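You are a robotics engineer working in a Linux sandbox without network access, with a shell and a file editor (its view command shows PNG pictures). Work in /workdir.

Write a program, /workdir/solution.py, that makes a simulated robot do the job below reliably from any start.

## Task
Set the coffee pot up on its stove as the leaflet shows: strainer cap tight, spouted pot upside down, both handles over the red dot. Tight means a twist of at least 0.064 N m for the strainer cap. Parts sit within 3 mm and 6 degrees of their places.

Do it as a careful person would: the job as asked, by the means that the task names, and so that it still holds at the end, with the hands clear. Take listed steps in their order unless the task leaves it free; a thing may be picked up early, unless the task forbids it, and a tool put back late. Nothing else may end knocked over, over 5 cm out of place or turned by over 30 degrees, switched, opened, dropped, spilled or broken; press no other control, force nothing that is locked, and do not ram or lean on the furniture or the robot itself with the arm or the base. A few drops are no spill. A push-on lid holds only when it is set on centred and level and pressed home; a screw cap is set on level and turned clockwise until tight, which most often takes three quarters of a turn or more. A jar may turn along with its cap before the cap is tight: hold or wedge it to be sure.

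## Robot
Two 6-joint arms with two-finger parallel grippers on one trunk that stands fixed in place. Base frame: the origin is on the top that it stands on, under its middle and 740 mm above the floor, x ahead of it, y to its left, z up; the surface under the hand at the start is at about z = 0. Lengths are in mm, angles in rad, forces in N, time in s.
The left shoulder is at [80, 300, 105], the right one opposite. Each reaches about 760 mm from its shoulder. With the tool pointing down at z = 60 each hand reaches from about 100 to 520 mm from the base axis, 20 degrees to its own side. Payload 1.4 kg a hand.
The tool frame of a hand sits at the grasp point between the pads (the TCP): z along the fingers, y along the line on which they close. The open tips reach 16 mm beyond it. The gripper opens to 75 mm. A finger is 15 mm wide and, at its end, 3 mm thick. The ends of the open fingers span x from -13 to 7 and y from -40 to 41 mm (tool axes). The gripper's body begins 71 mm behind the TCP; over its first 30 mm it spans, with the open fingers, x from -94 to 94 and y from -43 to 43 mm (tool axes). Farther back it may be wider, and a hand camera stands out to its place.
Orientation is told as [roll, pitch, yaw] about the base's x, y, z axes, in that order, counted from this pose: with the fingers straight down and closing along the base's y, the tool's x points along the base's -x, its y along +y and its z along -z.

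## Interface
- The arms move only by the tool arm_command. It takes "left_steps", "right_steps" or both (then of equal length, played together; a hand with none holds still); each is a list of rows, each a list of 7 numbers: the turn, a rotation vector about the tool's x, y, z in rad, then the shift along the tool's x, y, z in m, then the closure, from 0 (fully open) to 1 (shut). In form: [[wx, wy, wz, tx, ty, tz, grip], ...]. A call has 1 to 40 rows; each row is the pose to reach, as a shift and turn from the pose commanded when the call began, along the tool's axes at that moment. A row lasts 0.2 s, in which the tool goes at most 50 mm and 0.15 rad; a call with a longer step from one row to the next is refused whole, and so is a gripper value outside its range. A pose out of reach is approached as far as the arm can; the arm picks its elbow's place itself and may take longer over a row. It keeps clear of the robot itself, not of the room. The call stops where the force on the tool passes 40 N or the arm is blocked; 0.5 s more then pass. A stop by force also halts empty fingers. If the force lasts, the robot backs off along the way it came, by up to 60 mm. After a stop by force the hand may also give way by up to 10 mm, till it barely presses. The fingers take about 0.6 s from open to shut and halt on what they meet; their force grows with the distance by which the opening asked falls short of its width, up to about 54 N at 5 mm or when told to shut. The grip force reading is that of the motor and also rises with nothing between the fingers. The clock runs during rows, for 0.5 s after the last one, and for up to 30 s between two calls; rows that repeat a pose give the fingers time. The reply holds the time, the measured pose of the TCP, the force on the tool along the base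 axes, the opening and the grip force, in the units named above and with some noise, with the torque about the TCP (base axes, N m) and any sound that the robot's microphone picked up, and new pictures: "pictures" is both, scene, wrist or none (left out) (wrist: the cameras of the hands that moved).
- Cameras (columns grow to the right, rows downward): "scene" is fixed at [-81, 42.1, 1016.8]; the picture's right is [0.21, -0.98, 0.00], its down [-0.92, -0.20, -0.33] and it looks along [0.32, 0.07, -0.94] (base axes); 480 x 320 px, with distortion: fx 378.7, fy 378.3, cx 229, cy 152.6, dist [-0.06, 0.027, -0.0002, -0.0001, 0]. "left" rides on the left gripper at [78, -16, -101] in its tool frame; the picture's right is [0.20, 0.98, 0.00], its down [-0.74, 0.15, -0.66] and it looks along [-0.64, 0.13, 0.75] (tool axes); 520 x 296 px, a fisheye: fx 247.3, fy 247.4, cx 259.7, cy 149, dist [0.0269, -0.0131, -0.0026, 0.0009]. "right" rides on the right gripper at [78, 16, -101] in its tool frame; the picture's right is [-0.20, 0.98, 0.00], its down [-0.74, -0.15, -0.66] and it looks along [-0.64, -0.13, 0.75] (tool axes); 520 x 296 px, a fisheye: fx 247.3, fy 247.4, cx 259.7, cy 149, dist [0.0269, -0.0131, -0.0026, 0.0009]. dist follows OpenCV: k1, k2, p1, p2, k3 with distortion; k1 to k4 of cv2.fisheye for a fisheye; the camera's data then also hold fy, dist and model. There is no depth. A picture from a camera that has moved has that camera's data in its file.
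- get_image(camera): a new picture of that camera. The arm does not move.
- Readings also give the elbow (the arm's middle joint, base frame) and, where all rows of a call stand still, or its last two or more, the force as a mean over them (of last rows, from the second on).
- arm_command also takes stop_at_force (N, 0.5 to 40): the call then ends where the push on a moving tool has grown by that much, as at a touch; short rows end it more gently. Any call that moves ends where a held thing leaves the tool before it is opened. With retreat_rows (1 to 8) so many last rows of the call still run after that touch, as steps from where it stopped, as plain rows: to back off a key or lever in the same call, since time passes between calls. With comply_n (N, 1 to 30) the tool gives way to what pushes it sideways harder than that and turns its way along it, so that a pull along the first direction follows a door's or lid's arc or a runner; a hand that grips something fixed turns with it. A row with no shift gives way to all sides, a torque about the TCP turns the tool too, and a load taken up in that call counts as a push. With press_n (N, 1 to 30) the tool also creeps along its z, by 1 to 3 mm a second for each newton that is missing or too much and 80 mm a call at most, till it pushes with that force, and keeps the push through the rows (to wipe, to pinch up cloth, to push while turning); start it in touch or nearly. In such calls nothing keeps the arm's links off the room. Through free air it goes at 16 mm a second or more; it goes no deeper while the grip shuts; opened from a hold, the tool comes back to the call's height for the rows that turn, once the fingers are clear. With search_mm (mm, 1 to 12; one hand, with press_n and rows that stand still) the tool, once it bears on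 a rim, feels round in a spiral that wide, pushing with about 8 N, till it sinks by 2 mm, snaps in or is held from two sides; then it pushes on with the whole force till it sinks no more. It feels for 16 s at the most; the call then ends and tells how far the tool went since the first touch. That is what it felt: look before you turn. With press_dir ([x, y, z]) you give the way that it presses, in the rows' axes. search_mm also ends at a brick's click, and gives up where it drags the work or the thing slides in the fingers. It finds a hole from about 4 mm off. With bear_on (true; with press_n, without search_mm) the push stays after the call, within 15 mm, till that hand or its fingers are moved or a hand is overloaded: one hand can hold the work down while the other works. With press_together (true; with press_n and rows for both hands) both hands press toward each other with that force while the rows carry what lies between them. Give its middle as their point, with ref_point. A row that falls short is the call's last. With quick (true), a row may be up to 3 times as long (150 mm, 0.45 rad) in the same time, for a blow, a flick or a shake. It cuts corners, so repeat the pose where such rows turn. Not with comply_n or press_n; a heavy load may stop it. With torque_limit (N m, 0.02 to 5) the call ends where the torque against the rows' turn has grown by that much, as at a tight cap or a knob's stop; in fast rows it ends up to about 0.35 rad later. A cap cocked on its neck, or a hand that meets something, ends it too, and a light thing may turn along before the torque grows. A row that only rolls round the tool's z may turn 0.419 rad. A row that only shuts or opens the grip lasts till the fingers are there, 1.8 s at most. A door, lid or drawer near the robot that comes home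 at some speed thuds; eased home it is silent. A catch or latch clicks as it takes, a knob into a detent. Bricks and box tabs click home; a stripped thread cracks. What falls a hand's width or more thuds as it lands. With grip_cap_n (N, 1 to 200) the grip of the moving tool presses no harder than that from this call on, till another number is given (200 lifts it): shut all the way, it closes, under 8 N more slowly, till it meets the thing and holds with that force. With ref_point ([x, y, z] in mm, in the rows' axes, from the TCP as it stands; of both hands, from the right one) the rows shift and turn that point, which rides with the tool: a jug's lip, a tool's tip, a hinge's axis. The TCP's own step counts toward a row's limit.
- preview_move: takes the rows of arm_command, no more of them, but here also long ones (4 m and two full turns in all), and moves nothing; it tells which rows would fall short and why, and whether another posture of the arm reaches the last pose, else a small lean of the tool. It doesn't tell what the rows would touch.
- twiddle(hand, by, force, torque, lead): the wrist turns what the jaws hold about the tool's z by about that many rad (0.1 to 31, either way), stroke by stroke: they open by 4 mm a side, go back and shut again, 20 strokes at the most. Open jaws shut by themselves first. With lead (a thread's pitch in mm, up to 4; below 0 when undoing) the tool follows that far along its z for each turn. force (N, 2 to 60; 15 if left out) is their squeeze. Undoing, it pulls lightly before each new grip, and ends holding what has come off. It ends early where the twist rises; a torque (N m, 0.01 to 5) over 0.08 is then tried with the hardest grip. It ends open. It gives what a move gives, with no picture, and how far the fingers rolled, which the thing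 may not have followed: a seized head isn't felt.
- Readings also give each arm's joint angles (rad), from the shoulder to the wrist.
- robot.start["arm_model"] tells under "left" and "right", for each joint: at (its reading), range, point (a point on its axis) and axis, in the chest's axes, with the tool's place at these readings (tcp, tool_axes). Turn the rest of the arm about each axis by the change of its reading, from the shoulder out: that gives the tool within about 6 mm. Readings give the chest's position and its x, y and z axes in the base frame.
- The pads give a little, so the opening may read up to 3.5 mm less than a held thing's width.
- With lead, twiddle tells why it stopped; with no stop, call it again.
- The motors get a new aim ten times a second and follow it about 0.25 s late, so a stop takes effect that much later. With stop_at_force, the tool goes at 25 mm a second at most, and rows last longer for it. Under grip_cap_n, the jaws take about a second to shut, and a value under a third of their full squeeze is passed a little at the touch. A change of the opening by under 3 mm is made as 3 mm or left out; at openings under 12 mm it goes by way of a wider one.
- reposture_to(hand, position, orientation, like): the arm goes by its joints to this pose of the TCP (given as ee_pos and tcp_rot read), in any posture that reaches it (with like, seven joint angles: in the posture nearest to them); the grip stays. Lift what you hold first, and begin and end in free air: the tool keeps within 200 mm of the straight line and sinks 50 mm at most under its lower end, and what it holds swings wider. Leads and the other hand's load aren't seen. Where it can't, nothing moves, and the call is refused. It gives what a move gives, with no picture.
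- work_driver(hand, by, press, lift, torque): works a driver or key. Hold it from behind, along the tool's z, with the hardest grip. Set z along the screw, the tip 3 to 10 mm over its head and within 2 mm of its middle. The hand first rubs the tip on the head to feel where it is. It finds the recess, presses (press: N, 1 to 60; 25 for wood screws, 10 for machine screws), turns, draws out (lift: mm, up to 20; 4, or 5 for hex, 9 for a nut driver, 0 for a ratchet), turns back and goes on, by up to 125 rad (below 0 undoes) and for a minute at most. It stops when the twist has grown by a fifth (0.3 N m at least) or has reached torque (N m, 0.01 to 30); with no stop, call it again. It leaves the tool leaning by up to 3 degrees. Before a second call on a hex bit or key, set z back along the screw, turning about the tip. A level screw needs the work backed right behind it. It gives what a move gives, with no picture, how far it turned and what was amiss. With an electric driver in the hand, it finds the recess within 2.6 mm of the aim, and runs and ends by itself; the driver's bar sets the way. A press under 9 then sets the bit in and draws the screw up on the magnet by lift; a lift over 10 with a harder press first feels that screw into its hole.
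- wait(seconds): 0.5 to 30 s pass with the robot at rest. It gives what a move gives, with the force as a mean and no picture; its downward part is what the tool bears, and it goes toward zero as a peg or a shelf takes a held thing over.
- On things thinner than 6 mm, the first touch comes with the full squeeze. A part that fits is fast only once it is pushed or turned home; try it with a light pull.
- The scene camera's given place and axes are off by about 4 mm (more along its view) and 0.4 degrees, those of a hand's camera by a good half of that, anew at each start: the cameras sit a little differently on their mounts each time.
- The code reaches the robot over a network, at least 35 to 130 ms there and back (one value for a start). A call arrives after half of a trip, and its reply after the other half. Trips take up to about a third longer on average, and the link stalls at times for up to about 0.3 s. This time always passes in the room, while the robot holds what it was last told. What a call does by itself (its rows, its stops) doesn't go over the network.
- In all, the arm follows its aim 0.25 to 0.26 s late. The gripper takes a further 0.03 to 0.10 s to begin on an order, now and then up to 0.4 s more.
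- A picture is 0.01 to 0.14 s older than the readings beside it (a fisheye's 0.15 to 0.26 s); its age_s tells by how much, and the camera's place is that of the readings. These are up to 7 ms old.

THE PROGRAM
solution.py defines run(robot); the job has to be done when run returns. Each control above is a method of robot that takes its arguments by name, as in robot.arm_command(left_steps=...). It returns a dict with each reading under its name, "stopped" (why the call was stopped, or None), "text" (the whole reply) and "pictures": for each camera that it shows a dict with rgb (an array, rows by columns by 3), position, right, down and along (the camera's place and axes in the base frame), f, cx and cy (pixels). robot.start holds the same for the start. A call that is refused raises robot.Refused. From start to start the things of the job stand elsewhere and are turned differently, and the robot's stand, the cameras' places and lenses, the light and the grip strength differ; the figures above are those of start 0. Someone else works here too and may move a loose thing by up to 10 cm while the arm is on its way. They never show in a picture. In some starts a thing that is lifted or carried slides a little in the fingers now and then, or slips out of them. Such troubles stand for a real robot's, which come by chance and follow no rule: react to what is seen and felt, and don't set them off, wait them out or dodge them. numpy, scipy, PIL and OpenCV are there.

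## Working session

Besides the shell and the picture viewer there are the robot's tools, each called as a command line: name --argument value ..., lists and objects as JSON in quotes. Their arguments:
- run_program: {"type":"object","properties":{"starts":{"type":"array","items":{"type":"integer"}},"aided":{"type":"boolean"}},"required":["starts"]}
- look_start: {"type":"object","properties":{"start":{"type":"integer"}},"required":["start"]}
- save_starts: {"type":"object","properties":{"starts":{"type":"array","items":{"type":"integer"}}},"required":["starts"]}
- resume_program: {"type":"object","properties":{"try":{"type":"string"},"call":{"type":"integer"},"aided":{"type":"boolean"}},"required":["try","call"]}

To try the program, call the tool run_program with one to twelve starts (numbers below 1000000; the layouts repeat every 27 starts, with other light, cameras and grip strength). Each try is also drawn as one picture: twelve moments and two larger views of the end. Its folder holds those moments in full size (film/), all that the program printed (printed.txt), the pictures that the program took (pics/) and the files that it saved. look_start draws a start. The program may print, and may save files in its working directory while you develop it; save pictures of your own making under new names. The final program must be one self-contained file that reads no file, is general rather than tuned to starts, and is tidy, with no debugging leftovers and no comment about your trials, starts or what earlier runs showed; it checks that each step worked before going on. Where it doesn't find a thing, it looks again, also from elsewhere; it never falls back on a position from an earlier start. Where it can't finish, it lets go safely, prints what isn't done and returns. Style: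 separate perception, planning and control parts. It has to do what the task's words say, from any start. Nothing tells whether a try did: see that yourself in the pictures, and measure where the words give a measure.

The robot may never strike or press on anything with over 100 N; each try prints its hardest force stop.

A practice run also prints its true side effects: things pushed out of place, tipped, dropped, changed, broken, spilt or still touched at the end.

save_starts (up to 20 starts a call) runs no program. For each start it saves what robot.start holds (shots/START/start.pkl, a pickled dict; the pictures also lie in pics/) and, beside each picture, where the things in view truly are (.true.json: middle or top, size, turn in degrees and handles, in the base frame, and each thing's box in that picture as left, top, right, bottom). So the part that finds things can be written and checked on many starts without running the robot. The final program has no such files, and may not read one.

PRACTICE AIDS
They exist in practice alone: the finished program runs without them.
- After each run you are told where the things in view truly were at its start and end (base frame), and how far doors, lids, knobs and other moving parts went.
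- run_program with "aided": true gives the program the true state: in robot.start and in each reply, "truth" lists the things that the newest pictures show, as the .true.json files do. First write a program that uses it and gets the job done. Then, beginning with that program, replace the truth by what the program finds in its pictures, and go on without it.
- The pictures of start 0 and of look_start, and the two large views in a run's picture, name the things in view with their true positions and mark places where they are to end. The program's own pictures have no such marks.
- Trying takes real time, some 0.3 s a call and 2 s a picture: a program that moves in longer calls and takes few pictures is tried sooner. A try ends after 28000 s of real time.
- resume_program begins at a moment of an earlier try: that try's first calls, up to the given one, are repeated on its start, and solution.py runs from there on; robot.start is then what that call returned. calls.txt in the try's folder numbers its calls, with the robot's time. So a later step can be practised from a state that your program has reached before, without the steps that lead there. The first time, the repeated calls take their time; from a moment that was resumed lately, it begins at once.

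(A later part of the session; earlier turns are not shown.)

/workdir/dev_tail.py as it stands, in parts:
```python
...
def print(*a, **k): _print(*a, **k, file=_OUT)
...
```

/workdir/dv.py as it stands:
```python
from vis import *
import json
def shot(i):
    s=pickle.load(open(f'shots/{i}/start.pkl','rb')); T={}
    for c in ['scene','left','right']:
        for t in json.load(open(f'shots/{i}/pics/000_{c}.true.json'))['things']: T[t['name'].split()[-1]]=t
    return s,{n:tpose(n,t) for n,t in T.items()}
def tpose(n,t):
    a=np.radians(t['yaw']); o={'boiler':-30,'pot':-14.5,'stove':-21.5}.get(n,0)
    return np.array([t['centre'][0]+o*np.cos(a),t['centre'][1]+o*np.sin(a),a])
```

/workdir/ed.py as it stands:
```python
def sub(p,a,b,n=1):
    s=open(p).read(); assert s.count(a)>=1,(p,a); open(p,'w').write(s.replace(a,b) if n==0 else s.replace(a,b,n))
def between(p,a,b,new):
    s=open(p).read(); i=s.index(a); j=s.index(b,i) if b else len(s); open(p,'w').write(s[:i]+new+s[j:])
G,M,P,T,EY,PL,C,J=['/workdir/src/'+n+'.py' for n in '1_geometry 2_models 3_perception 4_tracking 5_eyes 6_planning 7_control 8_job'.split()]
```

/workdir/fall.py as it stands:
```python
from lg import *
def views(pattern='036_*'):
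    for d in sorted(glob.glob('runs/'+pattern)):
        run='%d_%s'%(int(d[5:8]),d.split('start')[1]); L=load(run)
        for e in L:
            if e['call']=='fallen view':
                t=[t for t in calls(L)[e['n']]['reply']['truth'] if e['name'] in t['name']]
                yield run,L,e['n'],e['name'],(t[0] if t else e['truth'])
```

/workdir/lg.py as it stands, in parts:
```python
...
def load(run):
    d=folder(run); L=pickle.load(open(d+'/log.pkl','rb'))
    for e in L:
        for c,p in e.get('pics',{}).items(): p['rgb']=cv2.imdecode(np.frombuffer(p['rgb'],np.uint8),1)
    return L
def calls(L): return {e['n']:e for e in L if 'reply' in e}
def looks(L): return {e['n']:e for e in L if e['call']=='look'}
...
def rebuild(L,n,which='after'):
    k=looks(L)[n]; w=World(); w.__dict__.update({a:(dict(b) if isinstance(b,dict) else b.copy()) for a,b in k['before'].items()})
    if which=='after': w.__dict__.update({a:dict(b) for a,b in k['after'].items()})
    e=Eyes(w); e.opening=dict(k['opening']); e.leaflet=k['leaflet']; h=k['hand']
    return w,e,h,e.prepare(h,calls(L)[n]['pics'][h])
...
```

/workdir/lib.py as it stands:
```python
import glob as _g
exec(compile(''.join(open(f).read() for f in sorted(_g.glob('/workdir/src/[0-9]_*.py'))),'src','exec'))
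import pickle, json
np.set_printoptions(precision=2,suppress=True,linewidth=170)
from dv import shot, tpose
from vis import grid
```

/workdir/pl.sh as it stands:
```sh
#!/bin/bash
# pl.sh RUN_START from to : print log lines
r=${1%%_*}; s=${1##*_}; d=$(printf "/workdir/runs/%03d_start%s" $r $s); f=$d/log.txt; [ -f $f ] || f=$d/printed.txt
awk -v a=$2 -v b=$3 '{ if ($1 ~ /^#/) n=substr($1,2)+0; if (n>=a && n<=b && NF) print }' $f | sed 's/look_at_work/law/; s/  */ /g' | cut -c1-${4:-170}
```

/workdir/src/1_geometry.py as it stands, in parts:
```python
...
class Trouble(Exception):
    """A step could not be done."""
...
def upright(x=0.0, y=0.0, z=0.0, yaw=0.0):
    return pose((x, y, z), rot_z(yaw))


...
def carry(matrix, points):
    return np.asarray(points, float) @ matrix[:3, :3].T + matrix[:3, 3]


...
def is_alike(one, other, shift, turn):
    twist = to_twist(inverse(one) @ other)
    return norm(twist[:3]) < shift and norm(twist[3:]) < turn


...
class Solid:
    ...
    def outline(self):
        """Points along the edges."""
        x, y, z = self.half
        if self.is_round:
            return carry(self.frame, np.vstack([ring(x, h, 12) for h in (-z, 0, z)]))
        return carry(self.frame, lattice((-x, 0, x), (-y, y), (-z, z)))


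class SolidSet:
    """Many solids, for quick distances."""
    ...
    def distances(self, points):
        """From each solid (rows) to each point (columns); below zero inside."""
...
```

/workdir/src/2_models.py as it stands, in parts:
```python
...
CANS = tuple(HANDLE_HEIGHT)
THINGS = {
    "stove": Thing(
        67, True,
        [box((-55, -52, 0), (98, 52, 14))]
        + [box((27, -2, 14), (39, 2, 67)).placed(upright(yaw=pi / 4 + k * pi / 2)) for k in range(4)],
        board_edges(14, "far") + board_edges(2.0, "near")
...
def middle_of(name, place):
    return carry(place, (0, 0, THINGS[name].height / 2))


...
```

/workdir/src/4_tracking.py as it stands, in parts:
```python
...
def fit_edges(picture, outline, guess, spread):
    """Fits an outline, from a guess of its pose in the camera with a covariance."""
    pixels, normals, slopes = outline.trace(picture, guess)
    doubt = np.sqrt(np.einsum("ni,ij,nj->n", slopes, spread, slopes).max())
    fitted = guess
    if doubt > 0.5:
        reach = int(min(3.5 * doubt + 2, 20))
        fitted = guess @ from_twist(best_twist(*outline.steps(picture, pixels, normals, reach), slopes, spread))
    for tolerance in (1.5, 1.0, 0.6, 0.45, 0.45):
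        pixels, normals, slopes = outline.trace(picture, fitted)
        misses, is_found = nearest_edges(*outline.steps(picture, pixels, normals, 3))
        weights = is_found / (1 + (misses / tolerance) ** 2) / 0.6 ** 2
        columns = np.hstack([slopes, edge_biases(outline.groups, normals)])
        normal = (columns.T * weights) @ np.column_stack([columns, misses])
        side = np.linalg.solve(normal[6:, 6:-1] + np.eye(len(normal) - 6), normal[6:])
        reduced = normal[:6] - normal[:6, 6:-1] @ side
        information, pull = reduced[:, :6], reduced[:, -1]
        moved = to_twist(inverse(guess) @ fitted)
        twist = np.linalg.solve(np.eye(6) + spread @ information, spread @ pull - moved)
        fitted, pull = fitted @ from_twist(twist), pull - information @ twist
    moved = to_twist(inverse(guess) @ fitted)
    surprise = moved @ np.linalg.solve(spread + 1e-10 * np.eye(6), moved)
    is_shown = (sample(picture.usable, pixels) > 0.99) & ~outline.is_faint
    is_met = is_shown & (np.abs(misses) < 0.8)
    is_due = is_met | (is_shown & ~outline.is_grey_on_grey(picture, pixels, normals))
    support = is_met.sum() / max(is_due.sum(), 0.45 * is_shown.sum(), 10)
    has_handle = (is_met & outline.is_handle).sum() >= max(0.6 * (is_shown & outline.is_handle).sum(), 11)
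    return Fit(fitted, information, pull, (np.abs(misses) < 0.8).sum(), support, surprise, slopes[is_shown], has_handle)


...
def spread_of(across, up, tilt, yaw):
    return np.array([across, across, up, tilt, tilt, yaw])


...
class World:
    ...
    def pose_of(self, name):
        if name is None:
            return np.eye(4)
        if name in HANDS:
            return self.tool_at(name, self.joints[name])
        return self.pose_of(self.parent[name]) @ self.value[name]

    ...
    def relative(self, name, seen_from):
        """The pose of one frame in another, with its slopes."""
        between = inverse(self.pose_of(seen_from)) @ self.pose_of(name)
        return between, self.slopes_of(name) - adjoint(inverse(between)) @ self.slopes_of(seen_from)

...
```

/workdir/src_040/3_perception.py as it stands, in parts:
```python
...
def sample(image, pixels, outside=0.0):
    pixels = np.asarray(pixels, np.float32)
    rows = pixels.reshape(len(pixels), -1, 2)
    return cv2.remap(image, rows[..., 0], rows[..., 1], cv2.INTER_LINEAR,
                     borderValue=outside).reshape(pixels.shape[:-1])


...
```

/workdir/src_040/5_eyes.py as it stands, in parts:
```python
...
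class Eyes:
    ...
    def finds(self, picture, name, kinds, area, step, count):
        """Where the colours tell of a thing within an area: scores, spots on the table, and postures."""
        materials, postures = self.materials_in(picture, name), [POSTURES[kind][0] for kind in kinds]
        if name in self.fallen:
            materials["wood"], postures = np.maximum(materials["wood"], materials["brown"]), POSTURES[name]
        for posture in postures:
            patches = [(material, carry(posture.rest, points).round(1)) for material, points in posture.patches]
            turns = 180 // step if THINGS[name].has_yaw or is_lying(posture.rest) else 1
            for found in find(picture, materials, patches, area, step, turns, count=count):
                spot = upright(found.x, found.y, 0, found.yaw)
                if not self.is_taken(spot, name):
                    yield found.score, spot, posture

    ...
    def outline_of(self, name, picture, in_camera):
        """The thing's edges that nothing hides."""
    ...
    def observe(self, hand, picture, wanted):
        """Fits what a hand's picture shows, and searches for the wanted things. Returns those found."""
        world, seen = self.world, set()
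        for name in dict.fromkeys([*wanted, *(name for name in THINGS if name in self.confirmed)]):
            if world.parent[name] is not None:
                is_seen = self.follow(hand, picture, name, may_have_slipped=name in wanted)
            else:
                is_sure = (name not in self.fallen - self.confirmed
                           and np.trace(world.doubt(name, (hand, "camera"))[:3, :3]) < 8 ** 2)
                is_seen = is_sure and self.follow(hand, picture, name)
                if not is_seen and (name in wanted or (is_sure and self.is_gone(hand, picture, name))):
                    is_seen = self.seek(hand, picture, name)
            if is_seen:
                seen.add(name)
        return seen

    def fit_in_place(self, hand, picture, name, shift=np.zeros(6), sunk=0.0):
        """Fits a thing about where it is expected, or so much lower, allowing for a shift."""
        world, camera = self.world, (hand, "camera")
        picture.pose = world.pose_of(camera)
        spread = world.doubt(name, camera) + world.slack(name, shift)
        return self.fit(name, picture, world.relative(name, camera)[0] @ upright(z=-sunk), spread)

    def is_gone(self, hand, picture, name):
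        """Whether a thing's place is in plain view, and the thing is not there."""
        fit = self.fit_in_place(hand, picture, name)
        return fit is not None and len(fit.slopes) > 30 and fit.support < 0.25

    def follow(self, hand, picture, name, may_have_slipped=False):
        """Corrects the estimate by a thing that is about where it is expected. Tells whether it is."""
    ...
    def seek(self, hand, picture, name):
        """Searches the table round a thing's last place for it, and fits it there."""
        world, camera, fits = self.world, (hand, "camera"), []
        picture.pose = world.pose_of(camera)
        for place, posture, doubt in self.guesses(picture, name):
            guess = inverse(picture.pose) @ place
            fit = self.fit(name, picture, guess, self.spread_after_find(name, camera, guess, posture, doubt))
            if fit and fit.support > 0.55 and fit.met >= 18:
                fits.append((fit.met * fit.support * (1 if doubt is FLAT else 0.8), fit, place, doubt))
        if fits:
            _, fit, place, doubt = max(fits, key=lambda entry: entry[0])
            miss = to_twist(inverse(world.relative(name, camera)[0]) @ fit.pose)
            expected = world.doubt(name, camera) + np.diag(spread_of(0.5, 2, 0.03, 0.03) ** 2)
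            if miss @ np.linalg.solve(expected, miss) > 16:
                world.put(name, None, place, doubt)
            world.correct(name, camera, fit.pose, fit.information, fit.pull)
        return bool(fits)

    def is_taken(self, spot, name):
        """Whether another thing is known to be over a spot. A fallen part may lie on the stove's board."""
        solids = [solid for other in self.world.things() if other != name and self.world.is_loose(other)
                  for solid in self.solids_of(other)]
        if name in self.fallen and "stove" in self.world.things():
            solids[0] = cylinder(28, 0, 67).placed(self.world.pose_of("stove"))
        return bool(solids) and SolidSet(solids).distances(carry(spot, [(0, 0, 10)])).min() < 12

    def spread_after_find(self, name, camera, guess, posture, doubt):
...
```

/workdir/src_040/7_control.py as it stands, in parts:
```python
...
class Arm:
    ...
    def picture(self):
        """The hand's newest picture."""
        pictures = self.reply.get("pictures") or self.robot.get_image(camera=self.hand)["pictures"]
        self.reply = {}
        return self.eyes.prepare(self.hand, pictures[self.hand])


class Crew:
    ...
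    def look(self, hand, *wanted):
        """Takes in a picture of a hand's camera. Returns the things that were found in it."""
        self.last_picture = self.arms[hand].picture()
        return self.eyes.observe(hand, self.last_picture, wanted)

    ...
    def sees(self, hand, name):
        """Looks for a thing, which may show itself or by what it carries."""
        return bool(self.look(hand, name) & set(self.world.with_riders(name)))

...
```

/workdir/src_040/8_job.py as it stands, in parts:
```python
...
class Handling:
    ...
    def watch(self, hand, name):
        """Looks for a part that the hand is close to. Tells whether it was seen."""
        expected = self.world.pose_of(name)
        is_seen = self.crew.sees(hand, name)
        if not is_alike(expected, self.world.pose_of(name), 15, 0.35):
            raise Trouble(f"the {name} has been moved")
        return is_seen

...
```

```bash
cd /workdir && cat lg.py; cat e12.py; ./pl.sh 41_42 20 200 200 | grep -n -E "TROUBLE|reach|watch|check|confirm" | head -60
```

```text
from lib import *
import glob,sys
def folder(run):
    a=str(run).split('_'); return glob.glob('/workdir/runs/%03d_start%s'%(int(a[0]),a[1] if len(a)>1 else '*'))[0]
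def load(run):
    d=folder(run); L=pickle.load(open(d+'/log.pkl','rb'))
    for e in L:
        for c,p in e.get('pics',{}).items(): p['rgb']=cv2.imdecode(np.frombuffer(p['rgb'],np.uint8),1)
    return L
def calls(L): return {e['n']:e for e in L if 'reply' in e}
def looks(L): return {e['n']:e for e in L if e['call']=='look'}
def truth(e):
    out={}
    for t in e['reply'].get('truth') or []:
        n=t['name'].split()[-1]; out[n]=np.r_[tpose(n,t)[:2],t['foot_top_z'],t['yaw'],t['tilt']]
    return out
def rebuild(L,n,which='after'):
    k=looks(L)[n]; w=World(); w.__dict__.update({a:(dict(b) if isinstance(b,dict) else b.copy()) for a,b in k['before'].items()})
    if which=='after': w.__dict__.update({a:dict(b) for a,b in k['after'].items()})
    e=Eyes(w); e.opening=dict(k['opening']); e.leaflet=k['leaflet']; h=k['hand']
    return w,e,h,e.prepare(h,calls(L)[n]['pics'][h])
def draw(L,n,scale=1,over=True):
    c=calls(L)[n]; im=cv2.resize(list(c['pics'].values())[0]['rgb'][...,::-1],None,fx=scale,fy=scale,interpolation=cv2.INTER_CUBIC).copy()
    if n in looks(L) and over:
        w,e,h,p=rebuild(L,n)
        for name in w.things():
            g=w.relative(name,(h,'camera'))[0]; o=e.outline_of(name,p,g)
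            for u in p.pixels(carry(g,o.points)): cv2.circle(im,tuple(int(x) for x in ((u+.5)*scale-.5)*8),8 if scale>1 else 5,(0,255,0),-1,cv2.LINE_AA,3)
    cv2.putText(im,str(n),(40,20),0,.6,(255,0,255),2); return im
def state(run,n):
    """world, eyes, stack at a checkpoint"""
    L=pickle.load(open(folder(run)+'/log.pkl','rb')); e=[e for e in L if e['call']=='checkpoint' and e['n']==n][-1]
    w=World(); w.__dict__.update(e['state']['world']); ey=Eyes(w); ey.__dict__.update(e['state']['eyes']); ey.fixtures=[Solid(*f) for f in e['fixtures']]
    ey.fixtures[:len(MAST)+len(ARM_STANDS)]=MAST+ARM_STANDS
    st=Stack(w); st.__dict__.update(e['state']['stack']); return w,ey,st,e['more']
if __name__=='__main__':
    L=load(sys.argv[1]); ns=[int(x) for x in sys.argv[2].split(',')]; sc=float(sys.argv[3]) if len(sys.argv)>3 else 1
    for n in ns: print(n,{k:v.round(0).tolist() for k,v in truth(calls(L)[n]).items() if k!='leaflet'} if len(sys.argv)>4 else '')
    cv2.imwrite('v/a.png',grid([draw(L,n,sc) for n in ns],3 if sc<=1 else 2))
def _right(job,name):
    world,eyes=job.world,job.eyes
    for k in range(7):
        try:
            job.free_hands(); job.survey.complete()
            _print('[%.0f/%s]'%(np.degrees(tilt_of(world.pose_of(name))),'%.0f'%_S['truth'][name][4] if name in _S['truth'] else '?'),end='')
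            if not job.toppled(): _print(' UP #%d'%_S['n'],end='; '); return True
            checkpoint(job,'right'); job.setbacks=k; job.right_toppled()
        except Trouble as x:
            _print('(%s)'%str(x)[:32],end='')
            if isinstance(x,Missing) and world.parent.get(x.name) not in HANDS: eyes.lose(x.name)
    _print(' FAILED',end='; ')
def experiment(robot):
    job=Job(robot); crew,world,eyes=job.crew,job.world,job.eyes
    rnd=np.random.default_rng(int(abs(robot.start['left_ee_pos'][0])*10))
    job.survey.scan_scene(robot.start['pictures']); job.survey.complete()
    t0,c0=AsidePlanner.tilts,AsidePlanner.can_be_stood_up
    for name in ('burner','basket','boiler'):
      try:
        if name=='burner':
            AsidePlanner.tilts=lambda s:([pi/2],[1.4]); AsidePlanner.can_be_stood_up=lambda s,p:True
            try: job.handling.stand_aside(name,0)
            finally: AsidePlanner.tilts,AsidePlanner.can_be_stood_up=t0,c0
        else:
            p=TransferPlanner(eyes,name,0,FULL_OPENING); picks=p.options(level(world.pose_of(name)),p.in_the_open)
            if not picks: continue
            hand,k,lean=max(picks,key=picks.get); arm=crew.arms[hand]
            job.handling.take(name,Transfer(0,hand,hold_on(name,TURNS[k],lean),None,75))
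            pol=to_polar(hand,arm.tool)
            for h in np.arange(rnd.uniform(70,130),20,-10):
                t=from_polar(hand,pol+(0,0,h,0,rnd.uniform(0.3,0.6),0))
                if crew.space(hand).clearance(t)>5: break
            arm.go(raised(arm.tool,25)); arm.go(t,CARRYING); arm.set_opening(75,2); eyes.opening[hand]=0
        _print(name,'dropped #%d'%_S['n'],end=' ')
      except Trouble as x:
        _print(name,'setup trouble',x,end='; ')
      if not _right(job,name): break
7:#25 TROUBLE ('no hand can move the burner to where it has to go',) plan_transfer<stand_aside<experiment<run<<module><_run_code
8:#27 watch l basket | bas 0.95/86/0 
9:#28 watch l basket | bas 0.76/86/1 
10:#29 watch l basket | bas 0.84/86/3 
17:#42 checkpoint right
18:#44 watch l basket | bas 0.44/48/4 bas 0.12/72/13 bas 0.17/72/18 bas 0.14/50/8 bas 0.24/50/13 bas 0.16/50/6 bas 0.06/50/15 bas 0.18/50/4 bas 0.10/50/11 bas 0.14/50/4 bas 0.28/50/24 bas 0.18/50/4 bas 0
19:#45 watch l basket | bas 0.64/48/4 boi 1.00/80/3 
20:#46 watch l basket | bas 0.78/50/3 boi 1.00/72/2 
21:#47 watch l basket | bas 0.63/51/2 boi 1.00/72/1 
24:#50 checkpoint basket held left lean 0.34 merit 28
28:#63 checkpoint right
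29:#64 watch l basket | bas 0.59/88/2 sto 0.99/98/7 boi 1.00/24/0 cap 0.97/64/1 pot 0.97/88/1 
30:#65 watch l basket | bas 0.61/86/0 sto 0.95/95/1 boi 1.00/27/1 cap 1.00/63/0 pot 0.92/88/1 
31:#66 watch l basket | bas 0.46/61/2 sto 0.97/77/2 boi 1.00/24/1 cap 0.84/43/0 pot 0.79/24/0 
34:#69 checkpoint basket held left lean 0.94 merit 29
38:#81 checkpoint right
39:#82 watch l basket | bas 0.65/48/3 sto 0.93/46/0 cap 0.86/21/2 
40:#83 watch l basket | bas 0.65/48/2 sto 0.95/55/0 cap 1.00/18/1 
41:#84 watch l basket | bas 0.76/51/3 sto 0.83/70/2 cap 1.00/13/1 
44:#87 checkpoint basket held left lean 0.34 merit 31
48:#100 checkpoint right
49:#102 watch r basket | bas 0.68/25/1 sto 0.92/104/3 cap 0.88/64/3 
50:#103 watch r basket | bas 0.40/25/3 sto 0.89/101/1 cap 1.00/64/0 
51:#104 watch r basket | bas 0.88/60/3 sto 0.97/75/1 cap 0.94/64/1 
52:#105 watch r basket | bas 0.80/60/3 sto 0.93/75/1 cap 0.83/64/1 
53:#106 watch r basket | bas 0.64/61/3 sto 0.83/76/3 cap 0.80/64/3 
54:#107 watch r basket | bas 0.95/63/2 sto 0.95/76/0 cap 0.89/64/3 
55:#108 watch r basket | bas 0.83/65/3 sto 0.87/75/2 cap 0.80/64/1 
58:#111 checkpoint basket held right lean 1.20 merit 16
62:#125 watch l boiler | boi 1.00/71/1 sto 0.98/91/1 bas 0.76/29/0 cap 1.00/64/1 
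63:#126 watch l boiler | boi 0.97/74/3 sto 0.96/83/0 bas 0.84/25/0 cap 0.91/64/0 
64:#127 watch l boiler | boi 0.97/71/4 sto 0.81/64/0 cap 0.95/64/0 
75:#148 checkpoint right
76:#149 watch l boiler | boi 0.41/52/1 sto 0.97/72/3 bas 0.76/87/6 cap 0.72/25/1 
77:#150 watch l boiler | boi 0.28/52/1 boi 0.23/86/1 boi 0.28/85/15 boi 0.42/38/3 boi 0.92/25/6 boi 0.44/18/10 boi 0.61/18/2 boi 0.31/86/2 boi 0.37/87/2 boi 0.29/24/0 boi 0.23/30/1 boi 0.21/40/2 boi 0.31
78:#150 TROUBLE ('the boiler has been moved',) watch<check<reach_for<take<stand_aside<right_toppled
79:#150 checkpoint right
80:#151 watch l boiler | boi 0.72/40/1 boi 0.50/37/4 boi 0.06/34/0 boi 0.14/29/3 boi 0.35/74/7 boi 0.52/74/5 boi 0.61/28/0 boi 0.58/26/0 boi 0.33/12/1 boi 0.25/12/0 boi 0.00/34/0 boi 0.00/34/0 boi 0.00/1
81:#151 TROUBLE ('the boiler has been moved',) watch<check<reach_for<take<stand_aside<right_toppled
```

```bash
cd /workdir && ./pl.sh 41_46 25 75 230 | head -60; cat t_fall.py | head -40
```

```text
#25 sightings r boiler | boi 0.76/88/5 sto 0.93/111/1 bur 1.00/48/0 
#26 watch r burner | bur 0.90/48/0 sto 0.82/79/2 boi 0.33/24/0 boi 0.33/24/0 cap 0.50/14/2 pot 1.00/19/0 
#27 watch r burner | bur 0.75/48/1 sto 0.62/47/2 boi 0.71/24/3 
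#28 watch r burner | sto 0.60/15/1 boi 0.46/24/3 boi 0.46/24/3 NOT SEEN {'burner'} 
#28 TROUBLE ('the burner is not where it was',) __init__<check<reach_for<take<stand_aside<experiment
#31 watch l basket | bas 0.75/84/0 boi 1.00/18/2 
#32 watch l basket | bas 0.67/84/4 
#33 watch l basket | bas 0.49/84/4 bas 0.52/84/1 NOT SEEN {'basket'} 
#33 TROUBLE ('the basket is not where it was',) __init__<check<reach_for<take<experiment<run
#35 watch l boiler | boi 0.97/88/2 bur 1.00/48/5 bas 0.99/74/2 cap 0.93/60/1 
#36 watch l boiler | boi 0.87/88/5 bur 1.00/48/3 bas 0.98/64/0 cap 0.92/64/2 
#37 watch l boiler | boi 0.88/81/2 bur 1.00/48/2 bas 0.92/53/2 cap 0.87/52/1 
#39 grip l boiler | boi 0.75/58/1 boi 0.76/57/1 bur 1.00/48/2 bas 0.91/68/1 cap 0.98/51/0 
#45 sightings l boiler | boi 0.19/77/2 boi 0.21/79/17 boi 0.19/88/3 boi 0.21/88/5 boi 0.37/87/2 boi 0.40/87/3 boi 0.44/66/0 boi 0.58/66/5 boi 0.15/72/3 boi 0.23/73/4 boi 0.26/88/16 boi 0.27/88/9 boi 0.04/77/1 boi 0.22/71/14 boi 0.
#46 sightings l boiler | boi 0.22/41/5 boi 0.22/41/3 boi 0.43/23/5 boi 0.38/24/4 boi 0.31/26/3 boi 0.19/27/3 boi 0.36/22/4 boi 0.47/19/1 boi 0.29/63/13 boi 0.19/58/3 boi 0.12/16/0 boi 0.07/15/0 boi 0.10/16/2 boi 0.40/21/5 boi 0.16
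#47 sightings l boiler | boi 0.16/38/1 boi 0.10/35/1 boi 0.09/11/1 boi 0.08/13/0 boi 0.11/37/0 boi 0.09/37/0 boi 0.00/23/0 boi 0.00/22/1 boi 0.00/20/0 boi 0.00/20/0 boi 0.07/14/0 boi 0.07/14/0 boi 0.00/44/0 boi 0.00/44/0 sto 0.90/
#50 sightings r boiler | boi 0.29/24/1 boi 0.35/23/3 boi 0.21/36/3 boi 0.17/37/3 boi 0.24/33/6 boi 0.22/33/5 boi 0.50/21/0 boi 0.53/22/0 boi 0.45/28/4 boi 0.32/28/2 boi 0.07/14/2 boi 0.07/14/1 boi 0.05/22/0 boi 0.50/12/11 boi 0.00
#51 sightings r boiler | boi 0.22/27/0 boi 0.30/27/0 boi 0.58/24/2 boi 0.46/24/1 boi 0.30/20/0 boi 0.30/20/0 boi 0.00/28/0 boi 0.15/26/4 boi 0.06/17/1 boi 0.07/14/1 boi 0.00/12/1 boi 0.08/13/1 boi 0.07/15/1 boi 0.33/12/1 boi 0.07/
#52 sightings r boiler | boi 0.41/22/2 boi 0.45/22/1 boi 0.40/47/3 boi 0.48/46/2 boi 0.24/26/2 boi 0.50/26/6 boi 0.75/20/3 boi 0.79/19/1 boi 0.29/31/3 boi 0.29/31/5 boi 0.15/13/1 boi 0.15/13/1 boi 0.30/43/17 boi 0.15/61/7 boi 0.08
#59 scan_spot r | 
#60 sightings r boiler | boi 0.43/25/3 boi 0.46/28/25 boi 0.13/37/2 boi 0.16/39/0 boi 0.50/24/0 boi 0.50/24/1 boi 0.00/73/0 boi 0.06/73/6 boi 0.00/26/1 boi 0.00/26/0 boi 0.00/33/5 boi 0.15/28/6 boi 0.00/46/0 boi 0.00/46/0 boi 0.05
#61 sightings r boiler | boi 0.23/88/8 boi 0.19/88/16 boi 0.11/28/3 boi 0.15/27/3 boi 0.19/82/4 boi 0.12/83/4 boi 0.15/83/3 boi 0.18/87/5 boi 0.07/32/0 boi 0.07/32/0 boi 0.22/50/3 boi 0.06/50/6 boi 0.00/28/0 boi 0.00/28/0 boi 0.07
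#62 sightings r boiler | boi 0.10/29/0 boi 0.14/28/0 boi 0.17/29/0 boi 0.17/29/0 boi 0.00/62/0 boi 0.02/60/1 boi 0.20/25/1 boi 0.41/17/1 boi 0.32/45/6 boi 0.28/45/6 boi 0.00/26/0 boi 0.00/26/0 boi 0.00/19/0 boi 0.05/19/0 boi 0.00/
#64 scan_spot l | sto 0.67/12/2 bur 1.00/48/5 bas 0.93/43/1 pot 0.92/88/2 
#65 scan_spot l | sto 0.62/13/0 bur 0.94/48/1 bas 0.93/42/0 pot 0.93/88/1 
#67 scan_spot r | bur 1.00/48/0 cap 1.00/37/2 
#68 scan_spot r | 
#69 sightings r boiler | boi 0.10/29/0 boi 0.14/28/0 boi 0.07/29/0 boi 0.15/27/0 boi 0.02/65/4 boi 0.06/65/3 boi 0.00/87/0 boi 0.00/87/0 boi 0.35/20/9 boi 0.38/21/2 boi 0.03/48/0 boi 0.32/48/5 boi 0.21/52/3 boi 0.17/52/5 boi 0.30/
#70 sightings r boiler | boi 0.24/47/1 boi 0.33/47/0 boi 0.03/72/1 boi 0.12/72/5 boi 0.03/78/2 boi 0.04/78/7 NOT SEEN {'boiler'} 
#71 sightings r boiler | boi 0.29/61/13 boi 0.45/63/22 boi 0.00/19/0 boi 0.00/19/0 boi 0.10/20/1 boi 0.00/27/0 boi 0.08/58/0 boi 0.03/58/5 boi 0.09/51/0 boi 0.09/51/0 boi 0.00/18/0 boi 0.00/18/4 boi 0.00/26/0 boi 0.00/26/0 NOT SEE
#73 scan_spot r | 
#74 scan_spot r | 
from fall import *
import time
ims=[]
for run,L,n,name,t in views(sys.argv[1] if len(sys.argv)>1 else '036_*'):
    w,e,h,p=rebuild(L,n); e.fallen={name}; c=np.array(t['centre'])
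    w.put(name,None,upright(c[0]+20,c[1]-20),on_table(40,1))
    res=[]; f0=Eyes.fit
    def spy(s,nm,pic,g,sp):
        f=f0(s,nm,pic,g,sp)
        if f: P=pic.pose@f.pose; res.append((f.support*f.met,len(f.slopes),P,sp))
        return f
    Eyes.fit=spy; t0=time.time(); ok=e.seek(h,p,name); Eyes.fit=f0
    P=w.pose_of(name); off={'boiler':30,'pot':14.5}.get(name,0)
    got=carry(P,(off,0,THINGS[name].height/2))
    same=[r[0] for r in res if r[2][:3,2]@P[:3,2]>0.9]; other=[r[0] for r in res if r[2][:3,2]@P[:3,2]<0.5]
    print(run,n,name,'true tilt',t['tilt'],ok,'err',(got-c).round(0),'tilt %.0f'%np.degrees(tilt_of(P)),'axis %.0f'%np.degrees(atan2(P[1,2],P[0,2])),'best %.2f other %.2f'%(max(same,default=0),max(other,default=0)),'fits',len(res),'%.1fs'%(time.time()-t0))
    im=cv2.resize(calls(L)[n]['pics'][h]['rgb'][...,::-1],None,fx=2,fy=2,interpolation=cv2.INTER_CUBIC).copy()
    p.pose=w.pose_of((h,'camera')); g=w.relative(name,(h,'camera'))[0]; o=e.outline_of(name,p,g)
    for u in p.pixels(carry(g,o.points)): cv2.circle(im,tuple(int(x) for x in ((u+.5)*2-.5)*8),8,(0,255,0) if ok else (0,0,255),-1,cv2.LINE_AA,3)
    u=(p.project(c[None])[0]*2).astype(int); x0,y0=np.clip(u[0]-130,0,780),np.clip(u[1]-110,0,372)
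    im=im[y0:y0+220,x0:x0+260].copy(); cv2.putText(im,f'{run} {n}',(5,15),0,.5,(255,0,255),1); ims.append(im)
cv2.imwrite('v/a.png',grid(ims,7))
```

```bash
cd /workdir && cp -r src src_041 && python3 - <<'E'
from ed import *
sub(T,'''        information, pull = reduced[:, :6], reduced[:, -1]
''','''        information, pull = reduced[:, :6], reduced[:, -1]
''')
sub(T,'''    is_shown = (sample(picture.usable, pixels) > 0.99) & ~outline.is_faint
    is_met = is_shown & (np.abs(misses) < 0.8)
''','''    biases = columns[:, 6:] @ (side[:, -1] - side[:, :6] @ twist)
    is_near = np.abs(misses - biases.clip(-0.4, 0.4)) < 0.7
    is_shown = (sample(picture.usable, pixels) > 0.99) & ~outline.is_faint
    is_met = is_shown & is_near
''')
sub(T,"(np.abs(misses) < 0.8).sum(), support","is_near.sum(), support")
E
cat lib.py | head -30; cat build.sh
```

```text
import glob as _g
exec(compile(''.join(open(f).read() for f in sorted(_g.glob('/workdir/src/[0-9]_*.py'))),'src','exec'))
import pickle, json
np.set_printoptions(precision=2,suppress=True,linewidth=170)
from dv import shot, tpose
from vis import grid
#!/bin/bash
# ./build.sh final | dev [experiment.py]
cd /workdir
if [ "$1" = final ]; then cat src/[0-9]_*.py | grep -v '^ *checkpoint(' > solution.py
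else cat src/[0-9]_*.py dev_tail.py $2 > solution.py; fi
python3 -c "import ast;ast.parse(open('solution.py').read())" && wc -l solution.py
```

```bash
cd /workdir && cat > t_sup.py <<'E'
exec(open('lg.py').read().split("if __name__")[0])
old={}; exec(compile(''.join(open(f).read() for f in sorted(glob.glob('/workdir/src_041/[0-9]_*.py'))),'old','exec'),old)
import random
rnd=np.random.default_rng(0); R=[]
for run in sys.argv[1:]:
    L=load(run); K=looks(L); C=calls(L)
    for n,k in K.items():
        if not k['first'] or 'pics' not in C[n] or k['hand'] not in C[n]['pics']: continue
        name=k['first'][0]
        if name not in k['confirmed']: continue
        w,e,h,p=rebuild(L,n,'after'); cam=(h,'camera'); p.pose=w.pose_of(cam)
        g=w.relative(name,cam)[0]; o=e.outline_of(name,p,g)
        if (~o.is_faint).sum()<12: continue
        sp=np.diag(spread_of(.5,.5,.004,.01)**2)
        a,b=old['fit_edges'](p,o,g,sp),fit_edges(p,o,g,sp)
        t=rnd.uniform(0,7); g2=g@upright(9*cos(t),9*sin(t)); o2=e.outline_of(name,p,g2)
        if (~o2.is_faint).sum()<12: continue
        c,d=old['fit_edges'](p,o2,g2,sp),fit_edges(p,o2,g2,sp)
        R.append((run,n,name,a.support,b.support,c.support,d.support))
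for name in THINGS:
    A=np.array([r[3:] for r in R if r[2]==name])
    if len(A): print(name,len(A),'true old',np.percentile(A[:,0],[0,2,10,50]),'new',np.percentile(A[:,1],[0,2,10,50]),'| false old',np.percentile(A[:,2],[50,90,98,100]),'new',np.percentile(A[:,3],[50,90,98,100]))
print([(r[0],r[1],r[2],round(r[3],2),round(r[4],2)) for r in R if min(r[3],r[4])<0.55])
E
time python3 t_sup.py 41_46 40_48 40_58 40_59 40_60 40_61 40_63 40_64 40_65 40_66 40_67 40_68
```

```text
stove 72 true old [0.057 0.098 0.83  0.944] new [0.05  0.091 0.836 0.945] | false old [0.185 0.313 0.419 0.47 ] new [0.204 0.344 0.44  0.522]
burner 195 true old [0.75 1.   1.   1.  ] new [0.771 1.    1.    1.   ] | false old [0.158 0.312 0.544 0.562] new [0.147 0.335 0.607 0.646]
boiler 204 true old [0.013 0.459 0.67  0.925] new [0.013 0.477 0.775 0.964] | false old [0.211 0.42  0.547 0.636] new [0.227 0.424 0.571 0.651]
basket 197 true old [0.524 0.75  0.803 0.872] new [0.571 0.79  0.835 0.895] | false old [0.158 0.231 0.343 0.381] new [0.149 0.234 0.353 0.567]
cap 304 true old [0.625 0.721 0.844 0.983] new [0.71  0.781 0.877 0.983] | false old [0.1   0.174 0.254 0.314] new [0.089 0.159 0.245 0.315]
pot 201 true old [0.58  0.647 0.802 0.962] new [0.649 0.725 0.836 0.968] | false old [0.171 0.452 0.635 0.739] new [0.162 0.531 0.731 0.797]
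[('41_46', 33, 'basket', np.float64(0.52), np.float64(0.57)), ('41_46', 95, 'boiler', np.float64(0.43), np.float64(0.43)), ('40_60', 51, 'boiler', np.float64(0.01), np.float64(0.01)), ('40_63', 213, 'boiler', np.float64(0.46), np.float64(1.0)), ('40_63', 219, 'boiler', np.float64(0.5), np.float64(1.0)), ('40_63', 220, 'boiler', np.float64(0.54), np.float64(1.0)), ('40_63', 221, 'boiler', np.float64(0.5), np.float64(0.96)), ('40_64', 10, 'stove', np.float64(0.06), np.float64(0.05)), ('40_64', 11, 'stove', np.float64(0.07), np.float64(0.06)), ('40_64', 12, 'stove', np.float64(0.14), np.float64(0.13)), ('40_65', 189, 'boiler', np.float64(0.42), np.float64(0.42)), ('40_65', 190, 'boiler', np.float64(0.42), np.float64(0.42)), ('40_65', 194, 'boiler', np.float64(0.53), np.float64(0.53)), ('40_65', 195, 'boiler', np.float64(0.47), np.float64(0.47))]
real	1m9.042s
user	2m12.617s
sys	0m0.364s
```

```bash
cd /workdir && python3 - <<'E'
from ed import *
sub(EY,'''                is_seen = is_sure and self.follow(hand, picture, name)
                if not is_seen and (name in wanted or (is_sure and self.is_gone(hand, picture, name))):
                    is_seen = self.seek(hand, picture, name)
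''','''                is_seen = is_sure and self.follow(hand, picture, name)
                if not is_seen and (name in wanted or (is_sure and self.is_gone(hand, picture, name))):
                    is_seen = self.seek(hand, picture, name)
''')
sub(EY,'''        """Whether a thing's place is in plain view, and the thing is not there."""
        fit = self.fit_in_place(hand, picture, name)
        return fit is not None and len(fit.slopes) > 30 and fit.support < 0.25
''','''        """Whether a standing thing's place is in plain view, and the thing is not there."""
        fit = self.fit_in_place(hand, picture, name)
        return name not in self.fallen and fit is not None and len(fit.slopes) > 30 and fit.support < 0.25
''')
sub(EY,'''            if fit and fit.support > 0.55 and fit.met >= 18:
''','''            if (fit and fit.support > 0.55 and fit.met >= (26 if name in CANS else 18)
                    and not self.is_taken(middle_of(name, picture.pose @ fit.pose), name)):
''')
sub(EY,'''                if not self.is_taken(spot, name):
''','''                if not self.is_taken(spot[:3, 3], name):
''')
sub(EY,'''        return bool(solids) and SolidSet(solids).distances(carry(spot, [(0, 0, 10)])).min() < 12
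''','''        return bool(solids) and SolidSet(solids).distances(np.array([(*spot[:2], 10)])).min() < 12
''')
sub(J,'''        """Looks for a part that the hand is close to. Tells whether it was seen."""
        expected = self.world.pose_of(name)
        is_seen = self.crew.sees(hand, name)
        if not is_alike(expected, self.world.pose_of(name), 15, 0.35):
            raise Trouble(f"the {name} has been moved")
''','''        """Looks for a part that the hand is close to. Tells whether it is there.

        Too little shows of a fallen part from so close by, so only the grip can tell that it is gone.
        """
        if name in self.eyes.fallen:
            self.crew.look(hand)
            return True
        expected = self.world.pose_of(name)
        is_seen = self.crew.sees(hand, name)
        if not is_alike(expected, self.world.pose_of(name), 15, 0.35):
            self.eyes.confirmed.discard(name)
            raise Trouble(f"the {name} has been moved")
''')
E
grep -n "is_taken" src/*.py; python3 t_fall.py 2>&1 | cut -c1-130; cat t_wb.py | head -20
```

```text
src/5_eyes.py:108:                if not self.is_taken(spot[:3, 3], name):
src/5_eyes.py:270:                    and not self.is_taken(middle_of(name, picture.pose @ fit.pose), name)):
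src/5_eyes.py:281:    def is_taken(self, spot, name):
36_0 66 basket true tilt 89 True err [ 1. -2. -0.] tilt 86 axis -41 best 57.03 other 37.44 fits 122 1.6s
36_0 67 basket true tilt 89 False err [ 20. -20.   6.] tilt 0 axis 0 best 0.00 other 22.44 fits 146 2.0s
36_0 68 basket true tilt 89 True err [-0. -2. -0.] tilt 87 axis -42 best 38.68 other 28.44 fits 122 1.7s
36_0 80 boiler true tilt 90 True err [-0. -3. -1.] tilt 90 axis 110 best 66.22 other 13.44 fits 10 0.3s
36_0 81 boiler true tilt 90 True err [ 2. -3. -1.] tilt 90 axis 110 best 41.67 other 13.93 fits 18 0.3s
36_0 82 boiler true tilt 90 True err [ 0. -2. -1.] tilt 90 axis 111 best 50.02 other 9.00 fits 8 0.2s
36_10 42 basket true tilt 180 True err [ 1.  3. -0.] tilt 180 axis -142 best 67.00 other 22.03 fits 100 1.4s
36_10 43 basket true tilt 180 True err [ 0.  2. -0.] tilt 180 axis -62 best 67.00 other 35.85 fits 98 1.5s
36_10 44 basket true tilt 180 True err [ 1.  2. -0.] tilt 180 axis 153 best 67.00 other 17.45 fits 148 2.1s
36_12 30 basket true tilt 180 True err [ 3. -2. -0.] tilt 180 axis 146 best 67.00 other 17.92 fits 50 0.8s
36_12 31 basket true tilt 180 True err [ 2. -0. -0.] tilt 180 axis -138 best 67.00 other 20.07 fits 74 1.1s
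36_12 32 basket true tilt 180 True err [ 2.  0. -0.] tilt 180 axis 70 best 62.02 other 20.22 fits 78 1.2s
36_2 63 pot true tilt 90 True err [ 0. -1. -1.] tilt 90 axis -68 best 70.00 other 18.15 fits 6 0.2s
36_2 64 pot true tilt 90 True err [-2. -1. -1.] tilt 90 axis -68 best 63.67 other 15.25 fits 6 0.2s
36_2 65 pot true tilt 90 True err [ 0. -1. -1.] tilt 90 axis -67 best 67.88 other 11.66 fits 8 0.2s
36_3 47 boiler true tilt 32 True err [ 0.  2. -3.] tilt 33 axis -31 best 70.58 other 7.17 fits 10 0.3s
36_3 48 boiler true tilt 32 True err [0. 5. 1.] tilt 32 axis -34 best 74.11 other 4.15 fits 14 0.3s
36_3 49 boiler true tilt 32 True err [1. 5. 1.] tilt 32 axis -32 best 86.00 other 21.52 fits 10 0.3s
36_5 68 basket true tilt 155 True err [-1. -3. -4.] tilt 153 axis 84 best 53.15 other 26.00 fits 122 1.7s
36_5 69 basket true tilt 155 True err [ 2. -2. -7.] tilt 158 axis 80 best 44.59 other 19.28 fits 124 1.5s
36_5 70 basket true tilt 155 True err [-2. -2. -2.] tilt 152 axis 81 best 33.75 other 9.62 fits 148 2.0s
36_6 48 boiler true tilt 32 True err [3. 1. 1.] tilt 32 axis -113 best 83.00 other 2.18 fits 22 0.4s
36_6 49 boiler true tilt 32 True err [ 2. -1.  1.] tilt 32 axis -113 best 81.05 other 7.17 fits 16 0.3s
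36_6 50 boiler true tilt 32 True err [4. 1. 1.] tilt 32 axis -113 best 75.01 other 0.55 fits 14 0.3s
36_6 60 basket true tilt 87 True err [3. 0. 1.] tilt 87 axis 109 best 59.32 other 47.15 fits 146 2.0s
36_6 61 basket true tilt 87 True err [2. 1. 1.] tilt 87 axis 110 best 62.56 other 43.01 fits 146 2.0s
36_6 62 basket true tilt 87 True err [2. 1. 1.] tilt 87 axis 110 best 61.04 other 50.96 fits 146 2.0s
36_7 43 basket true tilt 87 True err [3. 5. 1.] tilt 87 axis -46 best 40.00 other 43.20 fits 100 1.5s
36_7 44 basket true tilt 87 True err [0. 7. 1.] tilt 91 axis 135 best 59.66 other 51.28 fits 148 2.0s
36_7 45 basket true tilt 87 True err [3. 5. 1.] tilt 87 axis -47 best 34.07 other 26.00 fits 128 1.8s
36_7 56 boiler true tilt 90 True err [ 4.  3. -1.] tilt 90 axis -122 best 62.23 other 12.86 fits 10 0.3s
36_7 57 boiler true tilt 90 True err [ 4.  5. -1.] tilt 86 axis -120 best 47.71 other 15.29 fits 10 0.2s
36_7 58 boiler true tilt 90 True err [ 2.  4. -1.] tilt 90 axis -122 best 69.52 other 10.18 fits 10 0.2s
36_9 40 basket true tilt 87 True err [-3. -0.  1.] tilt 87 axis -34 best 56.88 other 25.73 fits 146 2.1s
36_9 41 basket true tilt 87 True err [2. 2. 1.] tilt 87 axis -35 best 63.69 other 28.88 fits 124 1.7s
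36_9 42 basket true tilt 87 True err [0. 2. 1.] tilt 87 axis -31 best 55.88 other 56.78 fits 146 2.2s
exec(open('lg.py').read().split("if __name__")[0])
import time
ims=[]
def test(run,ns,show):
  L=load(run)
  for n in ns or [k for k,e in looks(L).items() if e['first']==('burner',) and e['after']['parent'].get('burner',1) is None][:4]:
    w,e,h,p=rebuild(L,n); e.fallen={'burner'}; c=truth(calls(L)[n])['burner']
    w.put('burner',None,upright(c[0]+20,c[1]-20),on_table(40,1))
    res=[]; f0=Eyes.fit
    def spy(s,nm,pic,g,sp):
        f=f0(s,nm,pic,g,sp)
        if f: P=pic.pose@f.pose; res.append((f.support*f.met,len(f.slopes),P,sp))
        return f
    Eyes.fit=spy; t0=time.time(); ok=e.seek(h,p,'burner'); Eyes.fit=f0
    P=w.pose_of('burner'); got=middle_of('burner',P)
    same=[r[0] for r in res if r[2][:3,2]@P[:3,2]>0.9]; other=[r[0] for r in res if r[2][:3,2]@P[:3,2]<0.5]
    print(run,n,'true tilt',c[-1],ok,'err',(got[:2]-c[:2]).round(0),'tilt %.0f'%np.degrees(tilt_of(P)),'axis %.0f'%np.degrees(atan2(P[1,2],P[0,2])),'best %.1f other %.1f'%(max(same,default=0),max(other,default=0)),'fits',len(res),'%.1fs'%(time.time()-t0))
    if show:
        im=cv2.resize(calls(L)[n]['pics'][h]['rgb'][...,::-1],None,fx=3,fy=3,interpolation=cv2.INTER_CUBIC).copy()
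        p.pose=w.pose_of((h,'camera')); g=w.relative('burner',(h,'camera'))[0]; o=e.outline_of('burner',p,g)
```

```bash
cd /workdir && ./pl.sh 41_46 75 140 150 | grep -v "^#[0-9]* scan_spot" | cut -c1-140 | head -40; python3 lg.py 41_46 45,46,47,94,95,96 1 t | cut -c1-260
```

```text
#77 sightings l boiler | boi 0.35/43/1 boi 0.34/44/1 boi 0.19/36/4 boi 0.14/35/9 boi 0.16/87/2 boi 0.40/87/15 boi 0.41/32/1 boi 0.34/32/1 bo
#78 sightings l boiler | boi 0.24/29/0 boi 0.29/28/0 boi 0.00/12/0 boi 0.23/13/2 boi 0.00/19/2 boi 0.05/19/2 sto 0.78/91/1 bur 1.00/48/1 cap
#79 sightings l boiler | boi 0.08/25/0 boi 0.26/19/2 boi 0.25/12/1 boi 0.27/11/3 boi 0.00/11/0 boi 0.08/12/0 boi 0.03/65/0 boi 0.28/57/21 bo
#82 sightings r boiler | boi 0.31/29/0 boi 0.31/29/0 boi 0.35/23/1 boi 0.43/23/1 boi 0.14/25/1 boi 0.25/24/1 boi 0.24/21/10 boi 0.24/21/1 bo
#83 sightings r boiler | boi 0.24/41/5 boi 0.18/41/4 boi 0.38/26/1 boi 0.42/26/1 boi 0.28/66/10 boi 0.60/59/32 boi 0.17/28/1 boi 0.26/31/1 b
#84 sightings r boiler | boi 0.45/79/4 boi 0.50/78/6 boi 0.35/88/3 boi 0.57/88/25 boi 0.24/41/6 boi 0.32/38/5 boi 0.47/24/1 boi 0.59/24/0 bo
#87 sightings l boiler | boi 0.20/88/1 boi 0.32/88/1 boi 0.20/88/19 boi 0.28/88/12 boi 0.84/88/5 boi 0.90/88/5 boi 0.45/88/2 boi 0.38/88/2 b
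#88 sightings l boiler | boi 0.41/49/11 boi 0.49/49/8 boi 0.24/49/5 boi 0.51/49/16 bur 1.00/34/1 bas 1.00/91/1 cap 1.00/21/1 NOT SEEN {'boil
#89 sightings l boiler | boi 0.23/88/2 boi 0.93/88/46 boi 0.42/24/1 boi 0.46/24/1 boi 0.92/88/5 boi 0.94/88/4 boi 0.36/77/13 boi 0.37/77/7 b
#89 checkpoint right
#90 watch l boiler | boi 0.80/66/1 bas 0.95/91/2 cap 1.00/18/0 
#91 watch l boiler | boi 0.77/64/1 bas 0.93/92/0 cap 0.87/15/0 
#92 watch l boiler | boi 0.26/57/7 boi 0.32/60/6 boi 0.42/36/17 boi 0.56/32/8 bas 0.89/92/0 
#92 TROUBLE ('the boiler has been moved',) watch<check<reach_for<take<stand_aside<right_toppled
#93 checkpoint right
#95 watch r boiler | boi 0.33/78/7 boi 0.06/81/7 boi 0.12/81/10 boi 0.30/88/3 boi 0.31/88/21 boi 0.62/24/2 boi 0.62/24/2 boi 0.21/44/5 boi 0
#95 TROUBLE ('the boiler has been moved',) watch<check<reach_for<take<stand_aside<right_toppled
#95 checkpoint right
#95 TROUBLE ('no hand can move the boiler to where it has to go',) plan_transfer<stand_aside<right_toppled<_right<experiment<run
#95 checkpoint right
#95 TROUBLE ('no hand can move the boiler to where it has to go',) plan_transfer<stand_aside<right_toppled<_right<experiment<run
#95 checkpoint right
#95 TROUBLE ('no hand can move the boiler to where it has to go',) plan_transfer<stand_aside<right_toppled<_right<experiment<run
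#95 checkpoint right
#95 TROUBLE ('no hand can move the boiler to where it has to go',) plan_transfer<stand_aside<right_toppled<_right<experiment<run
#95 checkpoint right
#95 TROUBLE ('no hand can move the boiler to where it has to go',) plan_transfer<stand_aside<right_toppled<_right<experiment<run
FINAL bur 205.1/0/y-0/t0 boi 290.5/-32/y-108/t32 bas 456.9/0/y-0/t0 cap 261.0/0/y0/t0 pot 176.3/0/y-176/t0 calls 95
END ['every part upright']
45 {'stove': [154.0, -72.0, 0.0, 67.0, 137.0, 0.0], 'burner': [357.0, -44.0, 0.0, 24.0, -1.0, 0.0], 'boiler': [377.0, 114.0, -32.0, 80.0, 29.0, 32.0], 'basket': [358.0, 337.0, 0.0, 68.0, 75.0, 0.0], 'pot': [282.0, -193.0, 0.0, 60.0, -39.0, 0.0], 'cap': [219.0,
46 {'stove': [154.0, -72.0, 0.0, 67.0, 137.0, 0.0], 'burner': [357.0, -44.0, 0.0, 24.0, -1.0, 0.0], 'boiler': [377.0, 114.0, -32.0, 80.0, 29.0, 32.0], 'basket': [358.0, 337.0, 0.0, 68.0, 75.0, 0.0], 'pot': [282.0, -193.0, 0.0, 60.0, -39.0, 0.0], 'cap': [219.0,
47 {'stove': [154.0, -72.0, 0.0, 67.0, 137.0, 0.0], 'burner': [357.0, -44.0, 0.0, 24.0, -1.0, 0.0], 'boiler': [377.0, 114.0, -32.0, 80.0, 29.0, 32.0], 'basket': [358.0, 337.0, 0.0, 68.0, 75.0, 0.0], 'pot': [282.0, -193.0, 0.0, 60.0, -39.0, 0.0], 'cap': [219.0,
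94 {'stove': [154.0, -72.0, 0.0, 67.0, 137.0, 0.0], 'burner': [357.0, -44.0, 0.0, 24.0, -1.0, 0.0], 'boiler': [377.0, 114.0, -32.0, 80.0, 29.0, 32.0], 'basket': [358.0, 337.0, 0.0, 68.0, 75.0, 0.0], 'pot': [282.0, -193.0, 0.0, 60.0, -39.0, 0.0], 'cap': [219.0,
95 {'stove': [154.0, -72.0, 0.0, 67.0, 137.0, 0.0], 'burner': [357.0, -44.0, 0.0, 24.0, -1.0, 0.0], 'boiler': [377.0, 114.0, -32.0, 80.0, 29.0, 32.0], 'basket': [358.0, 337.0, 0.0, 68.0, 75.0, 0.0], 'pot': [282.0, -193.0, 0.0, 60.0, -39.0, 0.0], 'cap': [219.0,Traceback (most recent call last):
  File "/workdir/lg.py", line 38, in <module>
    for n in ns: print(n,{k:v.round(0).tolist() for k,v in truth(calls(L)[n]).items() if k!='leaflet'} if len(sys.argv)>4 else '')
                                                                 ~~~~~~~~^^^
KeyError: 96
```

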